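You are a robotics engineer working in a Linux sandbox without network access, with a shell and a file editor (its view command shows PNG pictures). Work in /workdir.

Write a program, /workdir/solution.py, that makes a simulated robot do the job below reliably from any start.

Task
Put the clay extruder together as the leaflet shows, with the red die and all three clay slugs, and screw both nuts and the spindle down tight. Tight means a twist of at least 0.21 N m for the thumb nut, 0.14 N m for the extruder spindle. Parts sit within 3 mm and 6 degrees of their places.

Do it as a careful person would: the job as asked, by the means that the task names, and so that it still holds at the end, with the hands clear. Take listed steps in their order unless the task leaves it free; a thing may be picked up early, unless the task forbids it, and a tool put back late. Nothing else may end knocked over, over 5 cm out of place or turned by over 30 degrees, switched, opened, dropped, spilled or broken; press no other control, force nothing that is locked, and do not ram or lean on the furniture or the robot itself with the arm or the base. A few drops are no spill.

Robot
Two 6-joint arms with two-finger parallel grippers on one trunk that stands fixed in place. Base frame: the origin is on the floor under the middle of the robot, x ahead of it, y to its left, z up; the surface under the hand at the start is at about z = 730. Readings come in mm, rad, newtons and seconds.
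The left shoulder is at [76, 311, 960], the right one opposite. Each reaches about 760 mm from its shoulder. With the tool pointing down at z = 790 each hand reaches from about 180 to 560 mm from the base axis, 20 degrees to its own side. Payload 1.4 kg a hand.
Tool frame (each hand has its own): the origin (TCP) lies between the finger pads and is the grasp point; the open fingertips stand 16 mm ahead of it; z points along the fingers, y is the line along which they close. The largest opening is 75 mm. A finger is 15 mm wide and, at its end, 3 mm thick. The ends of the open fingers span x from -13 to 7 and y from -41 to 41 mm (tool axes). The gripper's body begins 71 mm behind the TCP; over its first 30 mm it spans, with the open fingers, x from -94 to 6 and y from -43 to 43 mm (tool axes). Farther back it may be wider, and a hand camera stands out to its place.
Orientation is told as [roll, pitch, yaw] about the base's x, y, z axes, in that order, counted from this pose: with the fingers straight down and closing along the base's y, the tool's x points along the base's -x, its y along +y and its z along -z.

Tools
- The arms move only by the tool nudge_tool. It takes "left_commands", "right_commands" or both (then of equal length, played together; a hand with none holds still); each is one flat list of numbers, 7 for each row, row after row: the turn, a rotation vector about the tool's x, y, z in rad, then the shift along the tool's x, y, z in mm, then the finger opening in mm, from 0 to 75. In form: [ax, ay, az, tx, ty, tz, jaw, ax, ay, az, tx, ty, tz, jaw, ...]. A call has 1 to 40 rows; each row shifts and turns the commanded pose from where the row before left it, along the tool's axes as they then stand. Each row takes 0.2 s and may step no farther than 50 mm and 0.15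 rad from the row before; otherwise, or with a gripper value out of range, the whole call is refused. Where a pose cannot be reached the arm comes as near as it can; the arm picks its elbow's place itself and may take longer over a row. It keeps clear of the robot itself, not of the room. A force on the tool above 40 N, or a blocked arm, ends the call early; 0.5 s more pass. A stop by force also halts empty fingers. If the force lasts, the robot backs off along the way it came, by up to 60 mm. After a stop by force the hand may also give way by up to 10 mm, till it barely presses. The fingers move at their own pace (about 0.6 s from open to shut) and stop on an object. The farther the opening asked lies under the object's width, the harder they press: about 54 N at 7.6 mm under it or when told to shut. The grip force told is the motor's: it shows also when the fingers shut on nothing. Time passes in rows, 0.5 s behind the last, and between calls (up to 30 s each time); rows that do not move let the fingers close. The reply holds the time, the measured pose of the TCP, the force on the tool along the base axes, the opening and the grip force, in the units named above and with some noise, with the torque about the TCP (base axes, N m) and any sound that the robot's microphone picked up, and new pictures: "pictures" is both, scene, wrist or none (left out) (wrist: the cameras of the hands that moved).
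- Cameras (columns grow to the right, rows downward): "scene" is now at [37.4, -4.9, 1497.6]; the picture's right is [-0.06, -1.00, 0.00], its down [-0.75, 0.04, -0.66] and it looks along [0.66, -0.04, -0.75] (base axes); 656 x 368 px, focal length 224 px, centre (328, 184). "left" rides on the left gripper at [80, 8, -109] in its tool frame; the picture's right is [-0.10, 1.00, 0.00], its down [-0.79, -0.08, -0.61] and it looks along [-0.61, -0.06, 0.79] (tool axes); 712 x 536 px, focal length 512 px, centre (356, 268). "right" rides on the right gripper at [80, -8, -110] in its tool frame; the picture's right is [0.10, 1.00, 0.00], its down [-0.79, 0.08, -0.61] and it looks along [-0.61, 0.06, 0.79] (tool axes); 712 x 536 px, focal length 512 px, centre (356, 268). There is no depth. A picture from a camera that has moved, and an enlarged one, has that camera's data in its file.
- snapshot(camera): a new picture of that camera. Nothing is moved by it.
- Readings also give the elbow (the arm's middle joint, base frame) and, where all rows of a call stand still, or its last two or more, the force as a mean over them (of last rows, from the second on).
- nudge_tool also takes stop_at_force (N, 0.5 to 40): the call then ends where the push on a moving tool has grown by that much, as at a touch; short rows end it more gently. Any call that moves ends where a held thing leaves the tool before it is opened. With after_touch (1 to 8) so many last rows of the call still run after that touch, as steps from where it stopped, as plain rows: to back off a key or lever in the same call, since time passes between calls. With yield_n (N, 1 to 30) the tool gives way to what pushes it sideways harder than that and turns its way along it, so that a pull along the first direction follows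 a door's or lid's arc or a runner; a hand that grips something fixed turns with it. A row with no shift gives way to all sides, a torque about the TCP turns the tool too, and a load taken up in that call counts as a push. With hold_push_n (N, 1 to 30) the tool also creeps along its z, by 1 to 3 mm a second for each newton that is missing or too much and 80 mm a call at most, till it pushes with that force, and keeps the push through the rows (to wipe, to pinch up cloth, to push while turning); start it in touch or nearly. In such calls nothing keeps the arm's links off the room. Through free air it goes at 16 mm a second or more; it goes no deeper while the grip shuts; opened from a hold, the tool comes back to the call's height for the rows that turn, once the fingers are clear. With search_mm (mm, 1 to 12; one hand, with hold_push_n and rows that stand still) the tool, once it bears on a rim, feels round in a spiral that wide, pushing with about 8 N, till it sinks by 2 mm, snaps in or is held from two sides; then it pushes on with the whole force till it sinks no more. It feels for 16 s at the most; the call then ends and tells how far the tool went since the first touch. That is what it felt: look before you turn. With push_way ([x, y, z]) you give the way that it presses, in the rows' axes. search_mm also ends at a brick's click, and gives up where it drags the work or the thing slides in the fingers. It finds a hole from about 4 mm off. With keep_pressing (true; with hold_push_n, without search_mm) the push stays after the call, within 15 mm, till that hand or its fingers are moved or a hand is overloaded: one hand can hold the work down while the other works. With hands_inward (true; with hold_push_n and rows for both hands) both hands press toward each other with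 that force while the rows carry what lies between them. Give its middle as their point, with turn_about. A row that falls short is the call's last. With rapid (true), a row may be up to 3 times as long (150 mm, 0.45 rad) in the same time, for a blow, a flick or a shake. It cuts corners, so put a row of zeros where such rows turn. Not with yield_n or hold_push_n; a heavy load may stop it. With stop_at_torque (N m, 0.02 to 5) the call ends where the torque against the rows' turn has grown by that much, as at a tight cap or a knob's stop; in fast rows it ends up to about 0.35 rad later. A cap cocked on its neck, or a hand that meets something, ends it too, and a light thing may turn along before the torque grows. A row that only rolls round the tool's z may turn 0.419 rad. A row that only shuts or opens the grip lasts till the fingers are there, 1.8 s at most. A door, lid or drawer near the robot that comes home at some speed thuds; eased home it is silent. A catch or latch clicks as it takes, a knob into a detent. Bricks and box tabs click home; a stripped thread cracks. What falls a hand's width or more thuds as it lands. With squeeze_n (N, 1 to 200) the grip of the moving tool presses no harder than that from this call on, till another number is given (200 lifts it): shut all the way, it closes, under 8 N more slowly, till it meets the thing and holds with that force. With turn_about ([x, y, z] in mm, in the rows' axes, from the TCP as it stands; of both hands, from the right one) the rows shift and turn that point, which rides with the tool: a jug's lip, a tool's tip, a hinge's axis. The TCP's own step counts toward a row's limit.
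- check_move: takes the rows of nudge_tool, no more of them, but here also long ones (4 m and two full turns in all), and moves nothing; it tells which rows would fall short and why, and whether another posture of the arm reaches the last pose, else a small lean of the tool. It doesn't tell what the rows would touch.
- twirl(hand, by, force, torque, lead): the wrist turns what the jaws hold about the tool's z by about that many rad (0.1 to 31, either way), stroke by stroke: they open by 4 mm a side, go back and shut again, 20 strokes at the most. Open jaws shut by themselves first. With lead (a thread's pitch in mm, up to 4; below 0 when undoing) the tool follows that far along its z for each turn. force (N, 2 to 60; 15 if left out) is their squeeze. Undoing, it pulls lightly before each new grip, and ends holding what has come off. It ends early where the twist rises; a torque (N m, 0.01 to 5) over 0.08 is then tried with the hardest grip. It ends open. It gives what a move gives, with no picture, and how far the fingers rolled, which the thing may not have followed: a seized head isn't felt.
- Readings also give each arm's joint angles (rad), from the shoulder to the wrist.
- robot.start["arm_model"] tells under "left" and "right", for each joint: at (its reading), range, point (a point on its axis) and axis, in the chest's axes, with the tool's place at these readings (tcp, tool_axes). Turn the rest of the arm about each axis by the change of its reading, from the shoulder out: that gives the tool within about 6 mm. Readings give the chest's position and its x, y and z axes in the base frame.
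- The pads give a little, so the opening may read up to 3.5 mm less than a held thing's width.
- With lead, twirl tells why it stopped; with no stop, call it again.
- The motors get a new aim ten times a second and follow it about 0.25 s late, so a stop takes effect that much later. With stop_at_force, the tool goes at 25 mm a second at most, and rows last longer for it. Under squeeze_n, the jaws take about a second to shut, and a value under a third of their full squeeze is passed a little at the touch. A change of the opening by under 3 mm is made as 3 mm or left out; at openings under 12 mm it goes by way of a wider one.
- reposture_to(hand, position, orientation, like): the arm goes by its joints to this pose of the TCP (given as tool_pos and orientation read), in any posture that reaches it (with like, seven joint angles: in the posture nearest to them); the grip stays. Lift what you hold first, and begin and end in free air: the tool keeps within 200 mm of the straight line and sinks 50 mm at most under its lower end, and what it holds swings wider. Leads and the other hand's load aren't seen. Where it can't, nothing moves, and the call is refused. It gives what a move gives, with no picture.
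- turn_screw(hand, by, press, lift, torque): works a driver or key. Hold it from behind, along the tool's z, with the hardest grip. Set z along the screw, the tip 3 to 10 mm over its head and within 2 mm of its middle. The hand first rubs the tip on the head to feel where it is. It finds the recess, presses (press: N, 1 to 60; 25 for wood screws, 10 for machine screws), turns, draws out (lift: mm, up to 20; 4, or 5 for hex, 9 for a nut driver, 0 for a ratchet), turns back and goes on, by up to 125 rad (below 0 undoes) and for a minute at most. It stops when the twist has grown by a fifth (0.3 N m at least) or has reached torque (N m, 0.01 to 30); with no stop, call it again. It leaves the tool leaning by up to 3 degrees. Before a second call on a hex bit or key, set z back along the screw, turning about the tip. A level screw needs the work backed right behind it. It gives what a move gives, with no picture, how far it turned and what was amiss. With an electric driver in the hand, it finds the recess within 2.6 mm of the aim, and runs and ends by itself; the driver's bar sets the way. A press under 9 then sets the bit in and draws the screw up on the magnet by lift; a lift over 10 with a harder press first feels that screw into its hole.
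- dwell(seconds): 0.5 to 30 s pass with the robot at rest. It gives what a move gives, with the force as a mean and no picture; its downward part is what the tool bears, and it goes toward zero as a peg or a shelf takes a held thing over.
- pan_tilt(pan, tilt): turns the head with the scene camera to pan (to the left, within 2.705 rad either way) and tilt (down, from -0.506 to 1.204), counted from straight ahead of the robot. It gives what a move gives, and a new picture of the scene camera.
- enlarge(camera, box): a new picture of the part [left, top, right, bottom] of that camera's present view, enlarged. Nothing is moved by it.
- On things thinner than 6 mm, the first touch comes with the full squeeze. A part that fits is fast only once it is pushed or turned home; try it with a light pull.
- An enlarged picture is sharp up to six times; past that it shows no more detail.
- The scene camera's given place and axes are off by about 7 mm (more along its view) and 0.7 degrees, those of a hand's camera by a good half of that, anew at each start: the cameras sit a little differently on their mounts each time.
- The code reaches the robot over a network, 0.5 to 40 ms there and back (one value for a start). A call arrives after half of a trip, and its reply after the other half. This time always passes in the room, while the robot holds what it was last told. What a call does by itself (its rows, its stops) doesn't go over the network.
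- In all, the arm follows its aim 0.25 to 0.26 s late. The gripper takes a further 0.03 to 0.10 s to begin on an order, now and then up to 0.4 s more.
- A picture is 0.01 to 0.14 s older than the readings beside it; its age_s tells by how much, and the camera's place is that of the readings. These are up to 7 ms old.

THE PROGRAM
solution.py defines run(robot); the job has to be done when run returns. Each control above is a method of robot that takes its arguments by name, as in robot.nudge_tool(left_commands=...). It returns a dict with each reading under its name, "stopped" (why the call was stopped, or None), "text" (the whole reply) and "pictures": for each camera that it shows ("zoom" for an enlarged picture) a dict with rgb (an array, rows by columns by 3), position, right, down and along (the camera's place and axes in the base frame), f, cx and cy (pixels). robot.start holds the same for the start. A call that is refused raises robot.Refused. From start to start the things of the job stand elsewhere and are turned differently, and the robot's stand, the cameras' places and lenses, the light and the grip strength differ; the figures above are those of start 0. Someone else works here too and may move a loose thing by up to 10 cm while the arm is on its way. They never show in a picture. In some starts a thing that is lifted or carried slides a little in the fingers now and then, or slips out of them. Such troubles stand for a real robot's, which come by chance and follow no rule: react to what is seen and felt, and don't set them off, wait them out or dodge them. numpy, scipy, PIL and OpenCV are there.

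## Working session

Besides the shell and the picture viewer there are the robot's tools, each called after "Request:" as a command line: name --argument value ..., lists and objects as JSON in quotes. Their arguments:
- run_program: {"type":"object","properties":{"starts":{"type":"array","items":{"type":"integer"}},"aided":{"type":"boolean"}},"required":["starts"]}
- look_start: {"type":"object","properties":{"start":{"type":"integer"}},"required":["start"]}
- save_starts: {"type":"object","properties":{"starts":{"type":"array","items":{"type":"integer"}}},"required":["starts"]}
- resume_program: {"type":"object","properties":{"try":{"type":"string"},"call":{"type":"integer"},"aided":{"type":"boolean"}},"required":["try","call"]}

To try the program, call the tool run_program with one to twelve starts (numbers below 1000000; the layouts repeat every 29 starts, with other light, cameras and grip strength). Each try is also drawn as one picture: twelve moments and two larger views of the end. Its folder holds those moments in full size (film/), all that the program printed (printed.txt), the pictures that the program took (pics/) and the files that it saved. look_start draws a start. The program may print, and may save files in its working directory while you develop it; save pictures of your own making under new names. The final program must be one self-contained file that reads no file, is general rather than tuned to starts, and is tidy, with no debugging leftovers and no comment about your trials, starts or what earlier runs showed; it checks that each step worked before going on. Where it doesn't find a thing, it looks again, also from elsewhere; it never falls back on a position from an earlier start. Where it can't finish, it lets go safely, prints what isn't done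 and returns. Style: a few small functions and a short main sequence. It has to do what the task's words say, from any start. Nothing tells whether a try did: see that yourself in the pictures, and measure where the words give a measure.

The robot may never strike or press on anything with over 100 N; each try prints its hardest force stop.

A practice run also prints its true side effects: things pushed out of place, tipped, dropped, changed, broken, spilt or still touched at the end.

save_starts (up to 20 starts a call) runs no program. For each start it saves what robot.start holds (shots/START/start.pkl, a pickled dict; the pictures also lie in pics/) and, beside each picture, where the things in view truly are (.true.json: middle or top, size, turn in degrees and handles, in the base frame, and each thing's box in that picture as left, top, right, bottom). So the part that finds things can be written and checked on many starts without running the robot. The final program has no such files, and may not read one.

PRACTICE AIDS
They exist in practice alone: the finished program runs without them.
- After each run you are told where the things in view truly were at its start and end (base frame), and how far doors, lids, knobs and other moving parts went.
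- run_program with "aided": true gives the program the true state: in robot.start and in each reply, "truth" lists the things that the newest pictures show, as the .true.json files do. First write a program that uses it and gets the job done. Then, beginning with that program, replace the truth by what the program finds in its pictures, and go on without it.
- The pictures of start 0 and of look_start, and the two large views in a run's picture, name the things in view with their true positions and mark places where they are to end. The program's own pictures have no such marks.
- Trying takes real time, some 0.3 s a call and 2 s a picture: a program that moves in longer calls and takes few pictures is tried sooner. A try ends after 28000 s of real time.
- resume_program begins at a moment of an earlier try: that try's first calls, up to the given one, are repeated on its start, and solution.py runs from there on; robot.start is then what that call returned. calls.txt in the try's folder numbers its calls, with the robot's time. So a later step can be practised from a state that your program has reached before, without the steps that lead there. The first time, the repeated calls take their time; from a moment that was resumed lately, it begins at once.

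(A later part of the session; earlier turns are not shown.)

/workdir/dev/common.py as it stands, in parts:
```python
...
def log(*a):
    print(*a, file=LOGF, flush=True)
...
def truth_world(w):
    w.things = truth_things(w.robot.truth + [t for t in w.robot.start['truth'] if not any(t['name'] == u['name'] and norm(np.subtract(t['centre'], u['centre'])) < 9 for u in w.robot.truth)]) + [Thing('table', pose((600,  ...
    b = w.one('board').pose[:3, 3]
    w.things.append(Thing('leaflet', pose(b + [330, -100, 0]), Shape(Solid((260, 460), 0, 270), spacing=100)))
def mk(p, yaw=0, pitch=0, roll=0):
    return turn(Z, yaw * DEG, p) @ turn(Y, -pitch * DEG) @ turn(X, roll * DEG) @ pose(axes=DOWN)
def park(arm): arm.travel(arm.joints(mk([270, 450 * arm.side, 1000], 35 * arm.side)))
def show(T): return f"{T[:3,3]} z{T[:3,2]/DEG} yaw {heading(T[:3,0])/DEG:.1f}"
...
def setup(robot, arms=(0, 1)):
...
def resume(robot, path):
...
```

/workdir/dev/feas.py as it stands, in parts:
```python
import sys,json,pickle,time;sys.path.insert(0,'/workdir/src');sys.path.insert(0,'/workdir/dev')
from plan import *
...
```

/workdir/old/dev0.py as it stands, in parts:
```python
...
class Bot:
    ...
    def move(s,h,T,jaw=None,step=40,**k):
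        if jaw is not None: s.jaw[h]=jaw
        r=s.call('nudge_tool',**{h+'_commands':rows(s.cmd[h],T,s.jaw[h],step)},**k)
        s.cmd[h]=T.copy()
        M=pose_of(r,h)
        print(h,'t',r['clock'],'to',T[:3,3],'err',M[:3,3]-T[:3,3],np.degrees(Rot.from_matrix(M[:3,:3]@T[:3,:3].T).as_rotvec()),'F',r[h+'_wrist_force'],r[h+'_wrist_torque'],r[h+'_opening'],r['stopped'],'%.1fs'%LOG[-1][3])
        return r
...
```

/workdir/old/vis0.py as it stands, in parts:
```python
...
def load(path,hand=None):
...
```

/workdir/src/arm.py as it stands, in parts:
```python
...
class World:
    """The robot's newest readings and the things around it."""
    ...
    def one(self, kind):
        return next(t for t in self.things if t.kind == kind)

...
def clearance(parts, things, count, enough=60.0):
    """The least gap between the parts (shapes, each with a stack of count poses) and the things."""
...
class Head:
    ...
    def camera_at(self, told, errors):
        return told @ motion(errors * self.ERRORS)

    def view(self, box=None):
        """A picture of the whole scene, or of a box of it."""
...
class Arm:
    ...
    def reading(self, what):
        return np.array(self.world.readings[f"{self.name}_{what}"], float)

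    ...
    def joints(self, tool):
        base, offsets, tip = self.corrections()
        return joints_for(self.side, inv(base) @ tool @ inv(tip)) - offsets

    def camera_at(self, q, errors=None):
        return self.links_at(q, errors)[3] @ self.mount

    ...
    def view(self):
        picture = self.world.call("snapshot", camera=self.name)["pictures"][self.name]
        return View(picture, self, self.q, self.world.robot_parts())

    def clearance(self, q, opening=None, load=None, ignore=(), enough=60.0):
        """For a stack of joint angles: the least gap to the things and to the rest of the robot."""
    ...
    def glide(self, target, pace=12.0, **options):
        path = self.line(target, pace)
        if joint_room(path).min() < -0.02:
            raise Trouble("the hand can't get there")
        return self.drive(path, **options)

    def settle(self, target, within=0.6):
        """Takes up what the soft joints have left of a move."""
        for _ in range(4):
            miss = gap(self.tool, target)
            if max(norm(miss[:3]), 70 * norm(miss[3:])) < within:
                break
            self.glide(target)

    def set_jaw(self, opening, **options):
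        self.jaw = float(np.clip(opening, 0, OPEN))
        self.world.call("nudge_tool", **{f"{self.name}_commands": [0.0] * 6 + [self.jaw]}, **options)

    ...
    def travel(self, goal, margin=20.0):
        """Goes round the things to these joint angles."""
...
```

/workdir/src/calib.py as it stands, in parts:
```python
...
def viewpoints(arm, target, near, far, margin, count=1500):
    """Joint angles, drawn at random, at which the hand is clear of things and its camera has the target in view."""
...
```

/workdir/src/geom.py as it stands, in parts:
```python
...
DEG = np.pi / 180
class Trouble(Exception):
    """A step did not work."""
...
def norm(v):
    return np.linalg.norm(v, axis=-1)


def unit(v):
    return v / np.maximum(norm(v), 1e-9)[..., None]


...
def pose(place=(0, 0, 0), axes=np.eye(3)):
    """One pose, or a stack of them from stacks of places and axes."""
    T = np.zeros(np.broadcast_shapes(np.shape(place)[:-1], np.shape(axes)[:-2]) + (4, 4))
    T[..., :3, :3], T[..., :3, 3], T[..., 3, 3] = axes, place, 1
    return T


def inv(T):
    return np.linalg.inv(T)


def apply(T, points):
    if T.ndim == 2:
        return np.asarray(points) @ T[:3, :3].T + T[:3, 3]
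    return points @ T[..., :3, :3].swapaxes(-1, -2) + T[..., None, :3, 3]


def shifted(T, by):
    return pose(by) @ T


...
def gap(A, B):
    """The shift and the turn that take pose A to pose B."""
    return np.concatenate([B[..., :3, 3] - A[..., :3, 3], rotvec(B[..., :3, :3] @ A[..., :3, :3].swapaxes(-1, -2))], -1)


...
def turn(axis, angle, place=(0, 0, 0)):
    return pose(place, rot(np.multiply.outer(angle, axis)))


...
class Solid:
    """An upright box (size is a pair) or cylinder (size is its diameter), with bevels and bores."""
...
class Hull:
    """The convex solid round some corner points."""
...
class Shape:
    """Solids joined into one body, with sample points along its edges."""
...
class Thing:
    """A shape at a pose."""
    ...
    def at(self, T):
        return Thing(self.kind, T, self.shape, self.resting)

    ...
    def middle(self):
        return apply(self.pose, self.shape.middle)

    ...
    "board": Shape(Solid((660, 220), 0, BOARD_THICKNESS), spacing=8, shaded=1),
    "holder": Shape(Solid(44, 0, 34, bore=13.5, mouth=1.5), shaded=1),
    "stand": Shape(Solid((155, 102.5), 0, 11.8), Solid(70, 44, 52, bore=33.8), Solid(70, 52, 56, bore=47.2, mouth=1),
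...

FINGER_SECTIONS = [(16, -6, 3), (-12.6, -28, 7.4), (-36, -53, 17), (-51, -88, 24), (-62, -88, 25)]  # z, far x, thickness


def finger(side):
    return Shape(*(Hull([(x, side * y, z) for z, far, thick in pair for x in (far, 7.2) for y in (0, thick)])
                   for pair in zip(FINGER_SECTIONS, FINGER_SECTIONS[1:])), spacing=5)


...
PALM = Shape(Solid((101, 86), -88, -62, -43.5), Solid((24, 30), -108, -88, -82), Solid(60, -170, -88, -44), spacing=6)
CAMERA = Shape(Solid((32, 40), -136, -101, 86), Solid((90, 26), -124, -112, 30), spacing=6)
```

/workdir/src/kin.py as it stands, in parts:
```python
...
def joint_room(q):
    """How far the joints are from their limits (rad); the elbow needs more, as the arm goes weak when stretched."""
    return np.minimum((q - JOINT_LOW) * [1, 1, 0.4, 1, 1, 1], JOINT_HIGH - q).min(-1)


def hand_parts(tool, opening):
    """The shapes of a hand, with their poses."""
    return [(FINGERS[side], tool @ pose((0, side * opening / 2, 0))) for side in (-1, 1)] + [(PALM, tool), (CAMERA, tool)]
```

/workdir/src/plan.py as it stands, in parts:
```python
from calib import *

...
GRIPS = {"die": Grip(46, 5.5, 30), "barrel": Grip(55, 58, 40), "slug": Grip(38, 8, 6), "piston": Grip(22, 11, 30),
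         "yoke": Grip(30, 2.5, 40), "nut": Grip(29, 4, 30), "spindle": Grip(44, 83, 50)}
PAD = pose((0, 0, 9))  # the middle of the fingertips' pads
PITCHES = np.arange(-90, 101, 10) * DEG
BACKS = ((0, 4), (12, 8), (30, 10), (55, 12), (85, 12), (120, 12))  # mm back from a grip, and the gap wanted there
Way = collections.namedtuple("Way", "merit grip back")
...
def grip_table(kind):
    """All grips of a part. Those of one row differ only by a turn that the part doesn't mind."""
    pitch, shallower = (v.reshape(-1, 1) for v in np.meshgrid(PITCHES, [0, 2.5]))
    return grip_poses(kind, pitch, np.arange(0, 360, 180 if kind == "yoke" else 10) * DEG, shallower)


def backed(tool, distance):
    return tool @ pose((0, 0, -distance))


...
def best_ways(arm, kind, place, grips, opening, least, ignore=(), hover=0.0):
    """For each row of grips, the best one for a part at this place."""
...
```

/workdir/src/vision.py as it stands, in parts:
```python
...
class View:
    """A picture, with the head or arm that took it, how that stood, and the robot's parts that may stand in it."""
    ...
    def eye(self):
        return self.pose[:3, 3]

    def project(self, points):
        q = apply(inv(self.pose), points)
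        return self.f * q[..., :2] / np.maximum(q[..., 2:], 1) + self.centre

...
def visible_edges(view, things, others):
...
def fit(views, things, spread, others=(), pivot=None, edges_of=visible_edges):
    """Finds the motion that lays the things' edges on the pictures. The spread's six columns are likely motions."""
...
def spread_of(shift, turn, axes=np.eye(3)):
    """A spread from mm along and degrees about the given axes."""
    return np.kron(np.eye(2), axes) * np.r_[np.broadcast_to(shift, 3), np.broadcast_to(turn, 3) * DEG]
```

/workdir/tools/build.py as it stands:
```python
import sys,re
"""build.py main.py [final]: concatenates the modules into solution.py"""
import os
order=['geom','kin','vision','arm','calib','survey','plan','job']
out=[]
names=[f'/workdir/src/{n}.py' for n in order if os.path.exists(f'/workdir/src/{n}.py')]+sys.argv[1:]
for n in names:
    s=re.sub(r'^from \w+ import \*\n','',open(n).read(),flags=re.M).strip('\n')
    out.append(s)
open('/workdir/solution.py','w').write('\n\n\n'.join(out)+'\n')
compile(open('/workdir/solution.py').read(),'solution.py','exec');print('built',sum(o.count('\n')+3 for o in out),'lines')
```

View /tmp/m.png

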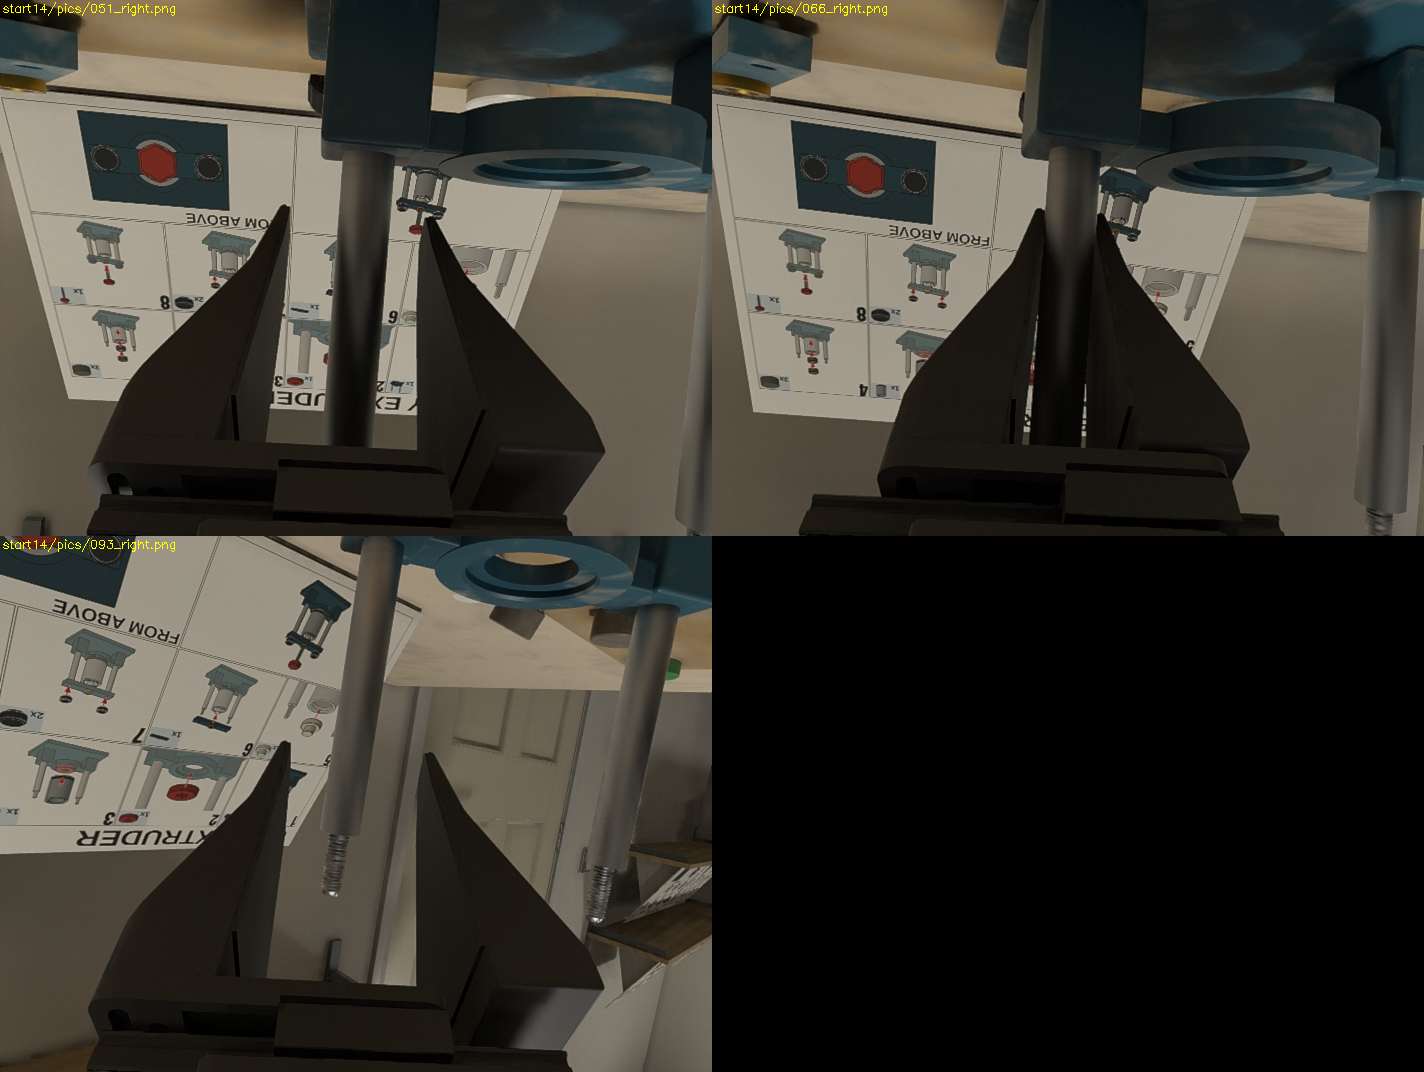

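```bash
cd /workdir && cat > dev/exp4.py <<'E'
import json
def main(robot):
    w = resume(robot, '/workdir/runs/011_start14'); L, R = w.arms
    robot.truth = json.load(open('/workdir/shots/14/pics/000_scene.true.json'))['things']; robot.start['truth'] = []
    truth_world(w); out = []
    R.set_jaw(46)
    for want in ([0, 0, 1], [-1, 0, 0], [-1, 0, .8], [0, 1, 0], [1, 0, .2], [-.6, 0, 1], [-1, 0, -.8]):
        park(L); best = None
        for k in range(60):
            T = mk(w.rng.uniform([330, -150, 980], [450, 0, 1120]), w.rng.uniform(-20, 120), w.rng.uniform(0, 100), w.rng.uniform(-90, 90))
            q = R.joints(T)
            if joint_room(q) < .1 or R.clearance(q[None])[0] < 30: continue
            c = apply(T, [-25, 0, -45]); Q = viewpoints(L, c, 240, 280, 25, 600)
            if not len(Q): continue
            s = unit(L.camera_at(Q)[:, :3, 3] - c) @ (T[:3, :3] @ unit(np.array(want, float)))
            if best is None or s.max() > best[0]: best = s.max(), q, Q[np.argsort(-s)[:3]]
        print(want, best[0]); R.travel(best[1])
        Q = best[2][L.clearance(best[2]) > 15]
        if not len(Q): continue
        L.travel(Q[0]); v = L.view(); out.append((v.rgb, v.pose, R.tool, R.opening))
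    pickle.dump(out, open('hand.pkl', 'wb'))
E
python tools/build.py dev/common.py dev/exp4.py
```

```text
built 951 lines
```

Request:
resume_program --try "011_start14" --call 34

```text
start 14: the program ran to its end; ended at 141 s after 25 calls; force stops 0; side effects: none; picture: runs/013_start14/film.png
truly, at the start (base frame, mm): extruder stand middle [420.0, -85.0, 834.0], turned -90.0 degrees; extruder die middle [432.0, 291.0, 737.0], turned -74.0 degrees; extruder barrel middle [385.0, 126.0, 784.0], turned -90.0 degrees; clay slug middle [542.0, 26.0, 748.0], turned 113.0 degrees; clay slug middle [473.0, 53.0, 753.0], turned -116.0 degrees; clay slug middle [335.0, 9.0, 753.0], turned -3.0 degrees; extruder piston middle [521.0, -68.0, 753.0], turned 17.0 degrees; extruder yoke middle [536.0, -307.0, 751.0], turned -35.0 degrees; thumb nut middle [541.0, -150.0, 744.0], turned 74.0 degrees; thumb nut middle [294.0, -83.0, 745.0], turned -90.0 degrees; extruder spindle middle [295.0, -342.0, 751.0], turned 169.0 degrees; extruder die middle [344.0, 208.0, 749.0], turned -90.0 degrees; extruder board middle [420.0, -85.0, 753.0], turned -90.0 degrees; extruder die middle [496.0, 208.0, 749.0], turned -90.0 degrees; leaflet middle [740.0, -178.0, 863.0], turned -91.0 degrees
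truly, at the end (base frame, mm): extruder stand middle [420.0, -85.0, 834.0], turned -90.0 degrees; extruder die middle [432.0, 291.0, 737.0], turned -74.0 degrees; extruder barrel middle [385.0, 126.0, 784.0], turned -90.0 degrees; clay slug middle [542.0, 26.0, 748.0], turned 113.0 degrees; clay slug middle [473.0, 53.0, 753.0], turned -116.0 degrees; clay slug middle [335.0, 9.0, 753.0], turned -3.0 degrees; extruder piston middle [521.0, -68.0, 753.0], turned 17.0 degrees; extruder yoke middle [536.0, -307.0, 751.0], turned -35.0 degrees; thumb nut middle [541.0, -150.0, 744.0], turned 74.0 degrees; thumb nut middle [294.0, -83.0, 745.0], turned -90.0 degrees; extruder board middle [420.0, -85.0, 753.0], turned -90.0 degrees; extruder die middle [344.0, 208.0, 749.0], turned -90.0 degrees; extruder die middle [496.0, 208.0, 749.0], turned -90.0 degrees
[0, 0, 1] 0.9876739984927982
[-1, 0, 0] 0.9983917674071874
[-1, 0, 0.8] 0.9972697953524262
[0, 1, 0] 0.9998759809312906
[1, 0, 0.2] 0.40023158884863397
[-0.6, 0, 1] 0.9973041037945264
[-1, 0, -0.8] 0.999893340536002
```

```bash
cd /workdir && cat > tools/dv.py <<'E'
import sys,json,glob,pickle,os,time
sys.path.insert(0,'/workdir/src')
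from arm import *
np.set_printoptions(suppress=True,precision=2,linewidth=200)
class Fixed:
    errors=None
    def camera_at(s,T,e): return T
def mkview(rgb,T,f=512,blockers=()): return View(dict(rgb=rgb,f=f,cx=rgb.shape[1]/2,cy=rgb.shape[0]/2),Fixed(),T,list(blockers))
def loadpic(path):
    pic=json.load(open(path.replace('.png','.json')));pic['rgb']=cv2.imread(path)[...,::-1].copy();return pic
def draw(v,things,scale=1,others=(),im=None,col=None,gamma=1):
    if im is None: im=cv2.resize(((v.rgb[...,::-1]/255.)**gamma*255).astype(np.uint8),None,fx=scale,fy=scale,interpolation=cv2.INTER_CUBIC)
    for t in things:
        p,d,w=visible_edges(v,[t],[o for o in list(things)+list(others) if o is not t])
        for q in (v.project(p)+.5)*scale-.5: cv2.circle(im,tuple(np.round(q*16).astype(int)),13,col or (0,255,0),-1,cv2.LINE_AA,4)
    return im
def tile(ims,cols,out='/tmp/m.png'):
    h=max(i.shape[0] for i in ims);w=max(i.shape[1] for i in ims);rows=(len(ims)+cols-1)//cols
    M=np.zeros((rows*h,cols*w,3),np.uint8)
    for k,i in enumerate(ims): M[k//cols*h:k//cols*h+i.shape[0],k%cols*w:k%cols*w+i.shape[1]]=i
    cv2.imwrite(out,M)
E
cat > /tmp/t.py <<'E'
import sys;sys.path.insert(0,'tools')
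from dv import *
ims=[]
for i,(rgb,C,T,o) in enumerate(pickle.load(open('runs/013_start14/hand.pkl','rb'))):
    if i==4: continue
    v=mkview(rgb,C);th=[Thing('r',P,s,False) for s,P in hand_parts(T,o)]
    c=(v.project(apply(T,[-15,0,-50]))*1.6).astype(int);im=cv2.copyMakeBorder(draw(v,th,1.6,gamma=.55),300,300,300,300,0)
    ims.append(im[c[1]+300-270:c[1]+300+270,c[0]:c[0]+600])
tile(ims,3)
E
python /tmp/t.py
```

```text
(no output)
```

View /tmp/m.png

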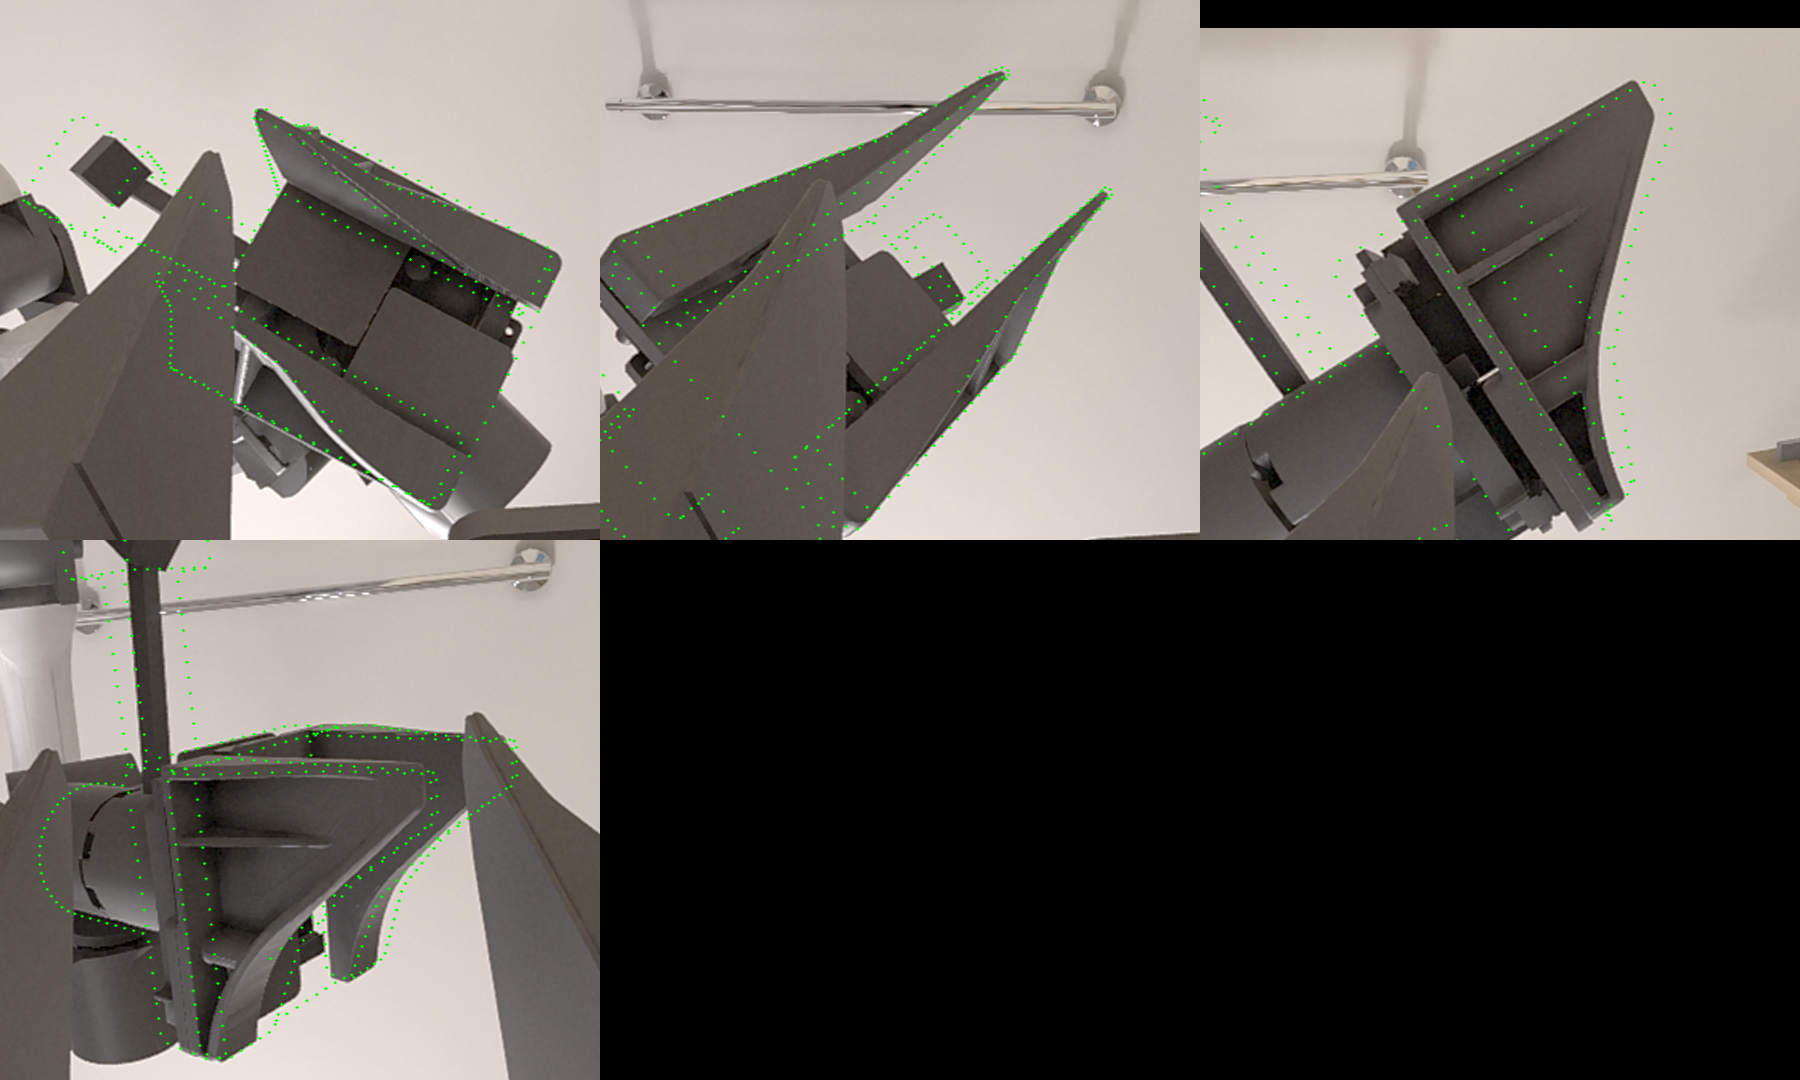

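```bash
cd /workdir && cat > /tmp/t.py <<'E'
import sys;sys.path.insert(0,'tools')
from dv import *
errors,mounts,head=pickle.load(open('runs/011_start14/cal.pkl','rb'));M=mounts[1];print(M[:3,3])
S=[(15.5,-6.5,2.8),(-12.6,-28.5,7.4),(-28,-41.5,14),(-38,-55,18.5),(-46,-73,22),(-50.6,-88,23.5),(-62,-88,24)]
F={side:Shape(*(Hull([(x,side*y,z) for z,far,th in pair for x in(far,7.2) for y in(0,th)]) for pair in zip(S,S[1:])),spacing=3) for side in(-1,1)}
V=[];ims=[]
for i,(rgb,C,T,o) in enumerate(pickle.load(open('runs/013_start14/hand.pkl','rb'))):
    if i==4: continue
    v=mkview(rgb,inv(T)@C);th=[Thing('r',pose((0,s*o/2,0)),F[s],False) for s in(-1,1)]
    bl=[Thing('r',v.pose@inv(mounts[0])@P,s,False) for s,P in hand_parts(np.eye(4),75)];v.blockers=bl
    f=fit([v],th,spread_of(3,.5),[Thing('r',np.eye(4),PALM)]);v.pose=inv(f.move)@v.pose;print(f.score,gap(np.eye(4),f.move));V.append((v,th))
for a in(14,16,18,20,22):
    c=Thing('c',M@pose((0,0,-a/2)),Shape(Solid((a,a),-a/2,a/2),spacing=1.5),False)
    f=fit([v for v,_ in V],[c],spread_of(3,1));print(a,f.score,(f.move@c.pose)[:3,3])
    if a==18: best=c.at(f.move@c.pose)
for v,th in V:
    c=(v.project([15,0,-50])*1.6).astype(int);im=cv2.copyMakeBorder(draw(v,th+[best],1.6,gamma=.55),400,400,400,400,0)
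    ims.append(im[c[1]+400-300:c[1]+400+300,c[0]+100:c[0]+700])
tile(ims,3)
E
python /tmp/t.py
```

```text
[  86.49   -8.71 -115.74]
0.5567769829202168 [-3.99  0.88  1.23  0.01  0.   -0.  ]
0.6242049493842695 [-2.54 -0.22 -0.06  0.    0.01 -0.01]
0.5066075121244021 [-2.11 -0.16 -9.43 -0.01  0.    0.  ]
0.6029526729387956 [ 0.87 -4.07 -5.23 -0.    0.01 -0.01]
14 0.3943521212641663 [  85.59  -12.23 -115.55]
16 0.37783533750758597 [  93.09   -8.62 -122.52]
18 0.3459599381890768 [  92.44  -10.03 -123.5 ]
20 0.42516631215078793 [  90.53   -9.18 -122.98]
22 0.3349785421608743 [  90.87   -9.89 -125.16]
```

View /tmp/m.png

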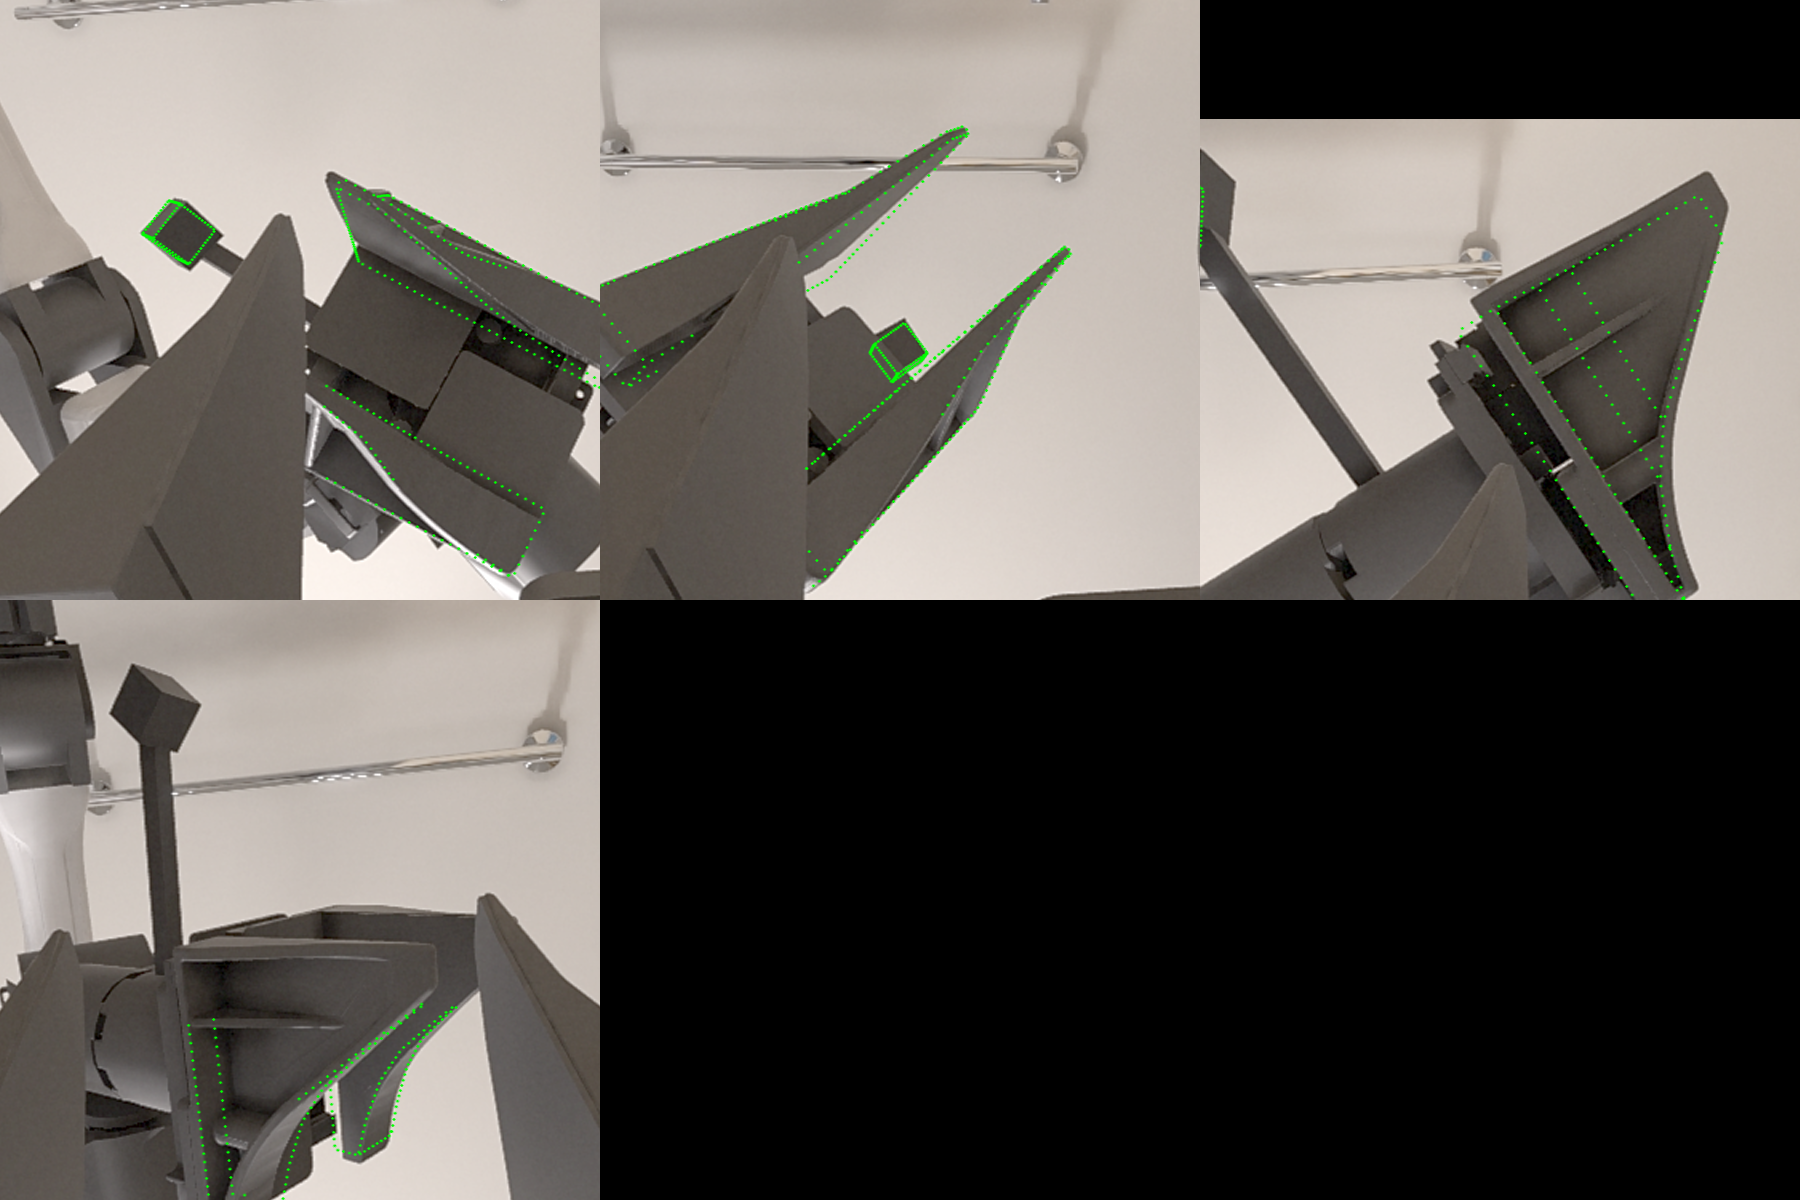

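```bash
cd /workdir && python - <<'E'
s=open('src/geom.py').read()
old=s[s.index('FINGER_SECTIONS ='):s.index('def finger(side)')]
s=s.replace(old,'FINGER_SECTIONS = [(15.5, -6.5, 3), (-12.6, -28.5, 7.4), (-36, -52, 17), (-45, -68, 21), (-51, -88, 24), (-60, -88, 24)]  # z, far x, thickness\n\n\n')
old=s[s.index('CAMERA = '):]
s=s.replace(old,'''CAMERA = Shape(Hull(apply(turn(Y, -38 * DEG, (86, 0, -117)), list(itertools.product((-10, 10), (-19, 19), (-10, 10))))),
               Solid((90, 26), -122, -112, 30), spacing=4)
''')
s=s.replace('''    "holder": Shape(''','''    "table": Shape(Solid((900, 1600), -30, 0), spacing=200),
    "leaflet": Shape(Solid((260, 460), 0, 270), spacing=100),
    "holder": Shape(''')
open('src/geom.py','w').write(s)
s=open('src/plan.py').read()
s=s.replace("np.arange(-90, 101, 10) * DEG","np.r_[-90:-40:10, -40:-20:5, -20:40:10, 40:60:5, 60:101:10] * DEG")
s=s.replace("BACKS = ((0, 4), (12, 8), (30, 10),","BACKS = ((0, 4), (12, 7), (30, 10),")
open('src/plan.py','w').write(s)
s=open('dev/common.py').read()
s=s.replace("from calib import *","from job import *")
s=s.replace("Thing('table', pose((600, 0, 700)), Shape(Solid((800, 1400), 0, 30), spacing=200))","Thing('table', pose((600, 0, 730)))")
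s=s.replace(", Shape(Solid((260, 460), 0, 270), spacing=100))",")")
s+='''def checkpoint(w, tag):
    n = w.robot.n
    pickle.dump(([(a.errors, a.mount, a.jaw, a.load and (a.load.kind, a.load.pose)) for a in w.arms], w.head.errors,
                 [(t.kind, t.pose, t.resting, t.__dict__.get('tag')) for t in w.things], n), open(f'state_{tag}.pkl', 'wb'))
    log('CHECKPOINT', tag, n); print('checkpoint', tag, n)
def restore(robot, path):
    arms, head, things, n = pickle.load(open('/workdir/runs/' + path, 'rb'))
    first = robot.start; robot.n = n
    robot.start = dict(first, pictures={n: dict(position=[0, 0, 0], right=[1, 0, 0], down=[0, 1, 0], along=[0, 0, 1]) for n in ('left', 'right')})
    w = World(robot); robot.start = first; w.head.errors = head
    for a, (e, m, j, l) in zip(w.arms, arms): a.errors, a.mount, a.jaw, a.load = e, m, j, l and Thing(*l, resting=False)
    for k, T, r, tag in things: w.things.append(Thing(k, T, resting=r)); w.things[-1].tag = tag
    return w
def true_of(w, kind, near):
    c = [t for t in w.robot.truth or [] if t['name'].endswith(kind)]
    if c:
        t = min(c, key=lambda t: norm(np.subtract(t['centre'], near))); return t['centre'], t['yaw'], t['tilt']
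'''
open('dev/common.py','w').write(s)
E
cat > src/job.py <<'E'
from plan import *


# ---------------------------------------------------------------- handling a part

def refit(world, views, group, spread, least=0.4):
    """Corrects the poses of a rigid group of things, if the pictures bear it out."""
    found = fit(views, group, spread, [t for t in world.things if t not in group])
    log('  refit', group[0].kind, round(found.score, 2), gap(pose(group[0].middle), found.move @ pose(group[0].middle)) / [1, 1, 1, DEG, DEG, DEG])
    if found.score >= least:
        for thing in group:
            thing.pose = found.move @ thing.pose
    return found.score >= least


def choose(world, part, goal, hover):
    """The arm and the ways to take a part and to put it at the goal with one and the same grip."""
    grips, width, choices = grip_table(part.kind), GRIPS[part.kind].width, []
    for arm in world.arms:
        puts = best_ways(arm, part.kind, goal, grips, width + 4, 30, [part], hover)
        rows = [row for row, put in enumerate(puts) if put.merit]
        takes = best_ways(arm, part.kind, part.pose, grips[rows], width + 14, 55) if rows else []
        choices += [(min(take.merit, puts[row].merit) + 0.2 * (take.merit + puts[row].merit) - 0.15 * (row >= len(PITCHES)), arm, take, puts[row])
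                    for row, take in zip(rows, takes) if take.merit]
    return max(choices, key=lambda c: c[0]) if choices else None


def see_load(arm, view):
    """Corrects where the load sits in the fingers."""
    held = arm.load.at(arm.tool @ arm.load.pose)
    pad = apply(arm.tool @ PAD, np.zeros(3))
    axes = arm.tool[:3, :3]
    found = fit([view], [held], spread_of([2.5, 0.5, 2.5], [0.7, 4, 0.7], axes), arm.world.things, pivot=pad)
    log('  load', round(found.score, 2), gap(pose(pad), found.move @ pose(pad)) @ np.kron(np.eye(2), axes) / [1, 1, 1, DEG, DEG, DEG])
    if found.score < 0.35:
        raise Trouble(f"the {held.kind} isn't in the fingers as it should be")
    arm.load.pose = inv(arm.tool) @ found.move @ held.pose


def take(arm, part, way):
    world, grip = arm.world, GRIPS[part.kind]
    arm.set_jaw(grip.width + 14)
    arm.travel(arm.joints(backed(part.pose @ way.grip, way.back)))
    if not refit(world, [arm.view()], [part], spread_of([4, 4, 2], [1.5, 1.5, 2 if part.kind == "yoke" else 0.01], part.pose[:3, :3])):
        raise Trouble(f"the {part.kind} isn't where it was")
    tool = part.pose @ way.grip
    arm.glide(backed(tool, 10))
    log('  miss', gap(arm.tool, backed(tool, 10))[:3])
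    arm.glide(tool, 4)
    log('  miss', gap(arm.tool, tool)[:3])
    arm.settle(tool)
    log('  miss', gap(arm.tool, tool)[:3])
    before = arm.tool
    arm.set_jaw(0, squeeze_n=grip.squeeze)
    log('  moved', gap(before, arm.tool)[:3], arm.opening)
    if abs(arm.opening - grip.width) > 4:
        raise Trouble(f"the fingers didn't close on the {part.kind}")
    world.things.remove(part)
    arm.load = Thing(part.kind, inv(arm.tool) @ part.pose, resting=False)
    arm.load.pose[1, 3] -= apply(arm.load.pose, inv(part.pose)[:3] @ (tool @ PAD)[:, 3])[1]
    arm.glide(shifted(arm.tool, 30 * Z), 6)
    see_load(arm, arm.view())


def tool_for(arm, goal, like):
    """The tool pose that holds the load at the goal, turned about the goal's axis to be nearest the given one."""
    held = inv(goal) @ like @ arm.load.pose
    if arm.load.kind == "yoke":
        angle = np.pi * (held[0, 0] < 0)
    else:
        angle = np.arctan2(held[1, 0] - held[0, 1], held[0, 0] + held[1, 1])
    return goal @ turn(Z, angle) @ inv(arm.load.pose)


def mounted(world):
    return [world.one("stand")] + [t for t in world.things if not t.resting]


def bring(arm, seat, way, hover):
    """Brings the load over its seat on the stand. Gives the tool pose at which it will sit there."""
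    world, stand = arm.world, arm.world.one("stand")
    tool = tool_for(arm, stand.pose @ seat, stand.pose @ seat @ way.grip)
    arm.travel(arm.joints(backed(shifted(tool, hover * Z), way.back)))
    for last in (False, True):
        view = arm.view()
        see_load(arm, view)
        view.blockers.append(arm.load.at(arm.tool @ arm.load.pose))
        refit(world, [view], mounted(world), spread_of([1.5, 1.5, 1.5], [0.2, 0.2, 0.4]))
        tool = tool_for(arm, stand.pose @ seat, tool)
        arm.glide(shifted(tool, hover * Z), 8)
        arm.settle(shifted(tool, hover * Z))
        log('  miss', gap(arm.tool, shifted(tool, hover * Z)) / [1, 1, 1, DEG, DEG, DEG])
    return tool


def lower(arm, tool, hover, extra=3):
    for height in np.arange(hover - 2.5, -extra - 0.1, -2.5):
        arm.glide(shifted(tool, height * Z), 3)
        log('  lower', height, gap(tool, arm.tool) / [1, 1, 1, DEG, DEG, DEG], arm.reading("wrist_force"))
        if arm.tool[2, 3] - tool[2, 3] > height + 3.5:
            break


def let_go(arm, back):
    part = arm.load.at(arm.tool @ arm.load.pose)
    here = arm.tool
    arm.set_jaw(arm.opening + 5)
    log('  opened', gap(here, arm.tool)[:3])
    arm.load = None
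    arm.world.things.append(part)
    arm.glide(backed(here, back), 6)
    return part
E
cat > dev/exp5.py <<'E'
def step(w, kind, x, z, hover, near=None, extra=3):
    st = w.one('stand'); seat = pose((x, 0, z))
    part = [t for t in w.things if t.kind == kind and t.resting]
    part = min(part, key=lambda t: norm(t.middle[:2] - near)) if near else part[0]
    merit, arm, a, b = choose(w, part, st.pose @ seat, hover)
    log('STEP', kind, arm.name, merit, a.merit, b.merit, a.back, b.back, 'pitch', np.arctan2(-a.grip[2, 0], -a.grip[2, 2]) / DEG, show(part.pose @ a.grip))
    for o in w.arms:
        if o is not arm and o.tool[0, 3] > 300: park(o)
    take(arm, part, a); log('  truth', true_of(w, kind, arm.tool[:3, 3]), apply(arm.tool @ arm.load.pose, arm.load.shape.middle))
    tool = bring(arm, seat, b, hover); log('  truth', true_of(w, kind, arm.tool[:3, 3]), apply(arm.tool @ arm.load.pose, arm.load.shape.middle), st.pose[:3, 3])
    checkpoint(w, f'{kind}{x}_hover')
    lower(arm, tool, hover, extra)
    part = let_go(arm, max(b.back, 55))
    v = arm.view(); log('  truth', true_of(w, kind, st.middle), part.middle)
    if kind == 'slug': w.things.remove(part)
    else: part.pose = st.pose @ seat; refit(w, [v], [part], spread_of([1, 1, 3], [2, 2, .01]))
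    checkpoint(w, f'{kind}{x}_done')
def main(robot):
    w = setup(robot); checkpoint(w, 'cal')
    step(w, 'die', 0, 52, 8, (514, 345))
    step(w, 'barrel', 0, 56, 16)
    for k in range(3): step(w, 'slug', 0, 134, 12, extra=0)
    step(w, 'piston', 0, 132, 14)
    step(w, 'yoke', 0, 159, 30)
E
python tools/build.py dev/common.py dev/exp5.py
```

```text
built 1085 lines
```

Request:
run_program --starts '[22]' --aided true

```text
start 22: the program ran to its end; ended at 71 s after 46 calls; force stops 0; side effects: extruder die red is still touched; picture: runs/014_start22/film.png
truly, at the start (base frame, mm): extruder stand middle [470.0, -35.0, 834.0], turned -90.0 degrees; extruder die middle [514.0, 345.0, 737.0], turned 115.0 degrees; extruder barrel middle [412.0, 181.0, 784.0], turned -1.0 degrees; clay slug middle [561.0, 67.0, 753.0], turned -175.0 degrees; clay slug middle [474.0, 78.0, 753.0], turned -179.0 degrees; clay slug middle [556.0, 180.0, 753.0], turned -168.0 degrees; extruder piston middle [471.0, -280.0, 753.0], turned 167.0 degrees; extruder yoke middle [544.0, -261.0, 752.0], turned -108.0 degrees; thumb nut middle [364.0, -80.0, 751.0], turned -88.0 degrees; thumb nut middle [552.0, -101.0, 751.0], turned 1.0 degrees; extruder spindle middle [343.0, -333.0, 745.0], turned 148.0 degrees; extruder die middle [394.0, 258.0, 749.0], turned -90.0 degrees; extruder board middle [470.0, -35.0, 753.0], turned -90.0 degrees; extruder die middle [546.0, 258.0, 749.0], turned -90.0 degrees
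truly, at the end (base frame, mm): extruder stand middle [470.0, -35.0, 834.0], turned -90.0 degrees; extruder die middle [513.0, 345.0, 767.0], turned 115.0 degrees; extruder barrel middle [412.0, 181.0, 784.0], turned -1.0 degrees; clay slug middle [561.0, 67.0, 753.0], turned -175.0 degrees; clay slug middle [474.0, 78.0, 753.0], turned -179.0 degrees; clay slug middle [556.0, 180.0, 753.0], turned -168.0 degrees; extruder piston middle [471.0, -280.0, 753.0], turned 167.0 degrees; extruder yoke middle [544.0, -261.0, 752.0], turned -108.0 degrees; thumb nut middle [364.0, -80.0, 751.0], turned -88.0 degrees; thumb nut middle [552.0, -101.0, 751.0], turned 1.0 degrees; extruder spindle middle [343.0, -333.0, 745.0], turned 148.0 degrees; extruder die middle [546.0, 258.0, 749.0], turned -90.0 degrees; extruder die middle [394.0, 258.0, 749.0], turned -90.0 degrees; extruder board middle [470.0, -35.0, 753.0], turned -90.0 degrees
checkpoint cal 34
raceback (most recent call last):
  File "solution.py", line 1017, in run
    try: main(p)
         ~~~~^^^
  File "solution.py", line 1079, in main
    step(w, 'die', 0, 52, 8, (514, 345))
    ~~~~^^^^^^^^^^^^^^^^^^^^^^^^^^^^^^^^
  File "solution.py", line 1069, in step
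    tool = bring(arm, seat, b, hover); log('  truth', true_of(w, kind, arm.tool[:3, 3]), apply(arm.tool @ arm.load.pose, arm.load.shape.middle), st.pose[:3, 3])
  File "solution.py", line 947, in bring
    arm.travel(arm.joints(backed(shifted(tool, hover * Z), way.back)))
    ~~~~~~~~~~^^^^^^^^^^^^^^^^^^^^^^^^^^^^^^^^^^^^^^^^^^^^^^^^^^^^^^^^
  File "solution.py", line 691, in travel
    corners, path = self.route(goal, margin), []
                    ~~~~~~~~~~^^^^^^^^^^^^^^
  File "solution.py", line 687, in route
    raise Trouble("there is no free way for the arm")
<run_path>.Trouble: there is no free way for the arm
```

```bash
cd /workdir && sed -n '/CHECKPOINT cal/,$p' runs/014_start22/log.txt | cut -c1-220; grep '^cal' runs/014_start22/log.txt | cut -c1-420
```

```text
CHECKPOINT cal 34
STEP die left 1.0686471244727433 1.0737448448648206 0.8365817962498159 55.0 30.0 pitch 55.0 [506.66 344.36 752.21] z[ 46.76   4.09 -32.86] yaw -175.0
#35 nudge_tool {'left_commands': 1} t=58.2 [267.2, 448.8, 998.3] F[0.6, 1.1, 0.6] M[0.04, 0.0, 0.03] o=60.0 g=0.2 None  [1.2s]
#36 nudge_tool {'left_commands': 19} t=62.5 [464.1, 338.4, 778.4] F[0.9, -0.8, 0.6] M[0.0, -0.02, -0.04] o=60.0 g=0.1 None  [4.8s]
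#37 snapshot {'camera': 'left'} t=None None FNone MNone o=None g=None None taken [1.2s]
  refit die 0.99 [ 4.23 -0.25  0.23  0.45 -0.33 -0.  ]
#38 nudge_tool {'left_commands': 4} t=64.2 [501.2, 343.0, 750.5] F[-1.1, -0.1, 0.8] M[-0.02, 0.01, 0.01] o=60.0 g=0.1 None  [1.7s]
  miss [1.74 0.42 0.47]
#39 nudge_tool {'left_commands': 3} t=65.2 [511.9, 344.9, 745.8] F[-0.6, 0.6, 0.5] M[0.02, -0.03, 0.04] o=60.0 g=0.1 None  [1.4s]
  miss [-0.84 -0.7  -0.66]
#40 nudge_tool {'left_commands': 1} t=66.0 [511.4, 344.4, 744.6] F[-0.4, 0.7, 0.5] M[-0.03, 0.0, -0.03] o=60.0 g=0.0 None  [0.8s]
#41 nudge_tool {'left_commands': 1} t=66.7 [511.4, 344.4, 744.7] F[0.7, 0.5, -0.1] M[-0.02, -0.02, -0.01] o=60.0 g=0.1 None  [0.8s]
#42 nudge_tool {'left_commands': 1} t=67.4 [509.6, 343.6, 744.2] F[1.1, -0.2, -0.8] M[0.01, -0.02, -0.03] o=60.0 g=0.0 None  [0.9s]
#43 nudge_tool {'left_commands': 1} t=68.1 [511.8, 344.4, 745.6] F[-0.7, 0.8, 0.0] M[-0.04, -0.03, -0.01] o=60.0 g=0.0 None  [1.0s]
  miss [-0.74 -0.2  -0.45]
#44 nudge_tool {'left_commands': 1, 'squeeze_n': 30} t=69.4 [511.7, 344.7, 745.4] F[-0.7, 0.3, 1.1] M[-0.01, 0.03, -0.04] o=44.7 g=27.7 None  [2.5s]
  moved [-0.1  0.3 -0.2] 44.7
#45 nudge_tool {'left_commands': 6} t=71.1 [511.3, 345.4, 776.2] F[0.4, 0.1, -1.0] M[-0.02, -0.01, -0.03] o=44.7 g=27.3 None  [2.8s]
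#46 snapshot {'camera': 'left'} t=None None FNone MNone o=None g=None None taken [1.0s]
  load 0.92 [-0.03 -0.03 -1.16 -0.06 -0.32  0.08]
  truth ([513.0, 345.0, 767.0], 115.0, 0) [516.6  345.5  768.54]
cal 3.4601666310000003 [-0.75  0.33 -0.71  0.8  -0.42 -0.19 -0.28 -0.39  0.46 -0.69 -0.14 -0.25 -0.24 -0.33 -0.91 -0.14 -0.24  0.05] [0.59 0.53 1.76 1.17 1.67 1.33 1.45 0.81 0.82 0.35 0.5  1.49 1.43 1.65 2.96 3.01]
cal 4.244605925 [-1.21  0.29 -0.66 -0.43 -0.86  0.09  0.13  0.33  0.2  -0.62 -0.16 -1.53 -0.69 -0.42 -0.07 -0.02 -0.09 -0.35] [0.52 0.47 1.72 1.17 1.69 1.26 1.38 0.79 0.87 0.38 0.51 1.4  1.4  1.57 2.91 3.06 3.59 0.95 3.31 1.92 2.51 1.81 1.37 1.93 1.34 1.36 1.87 2.62 1.85 0.82]
```

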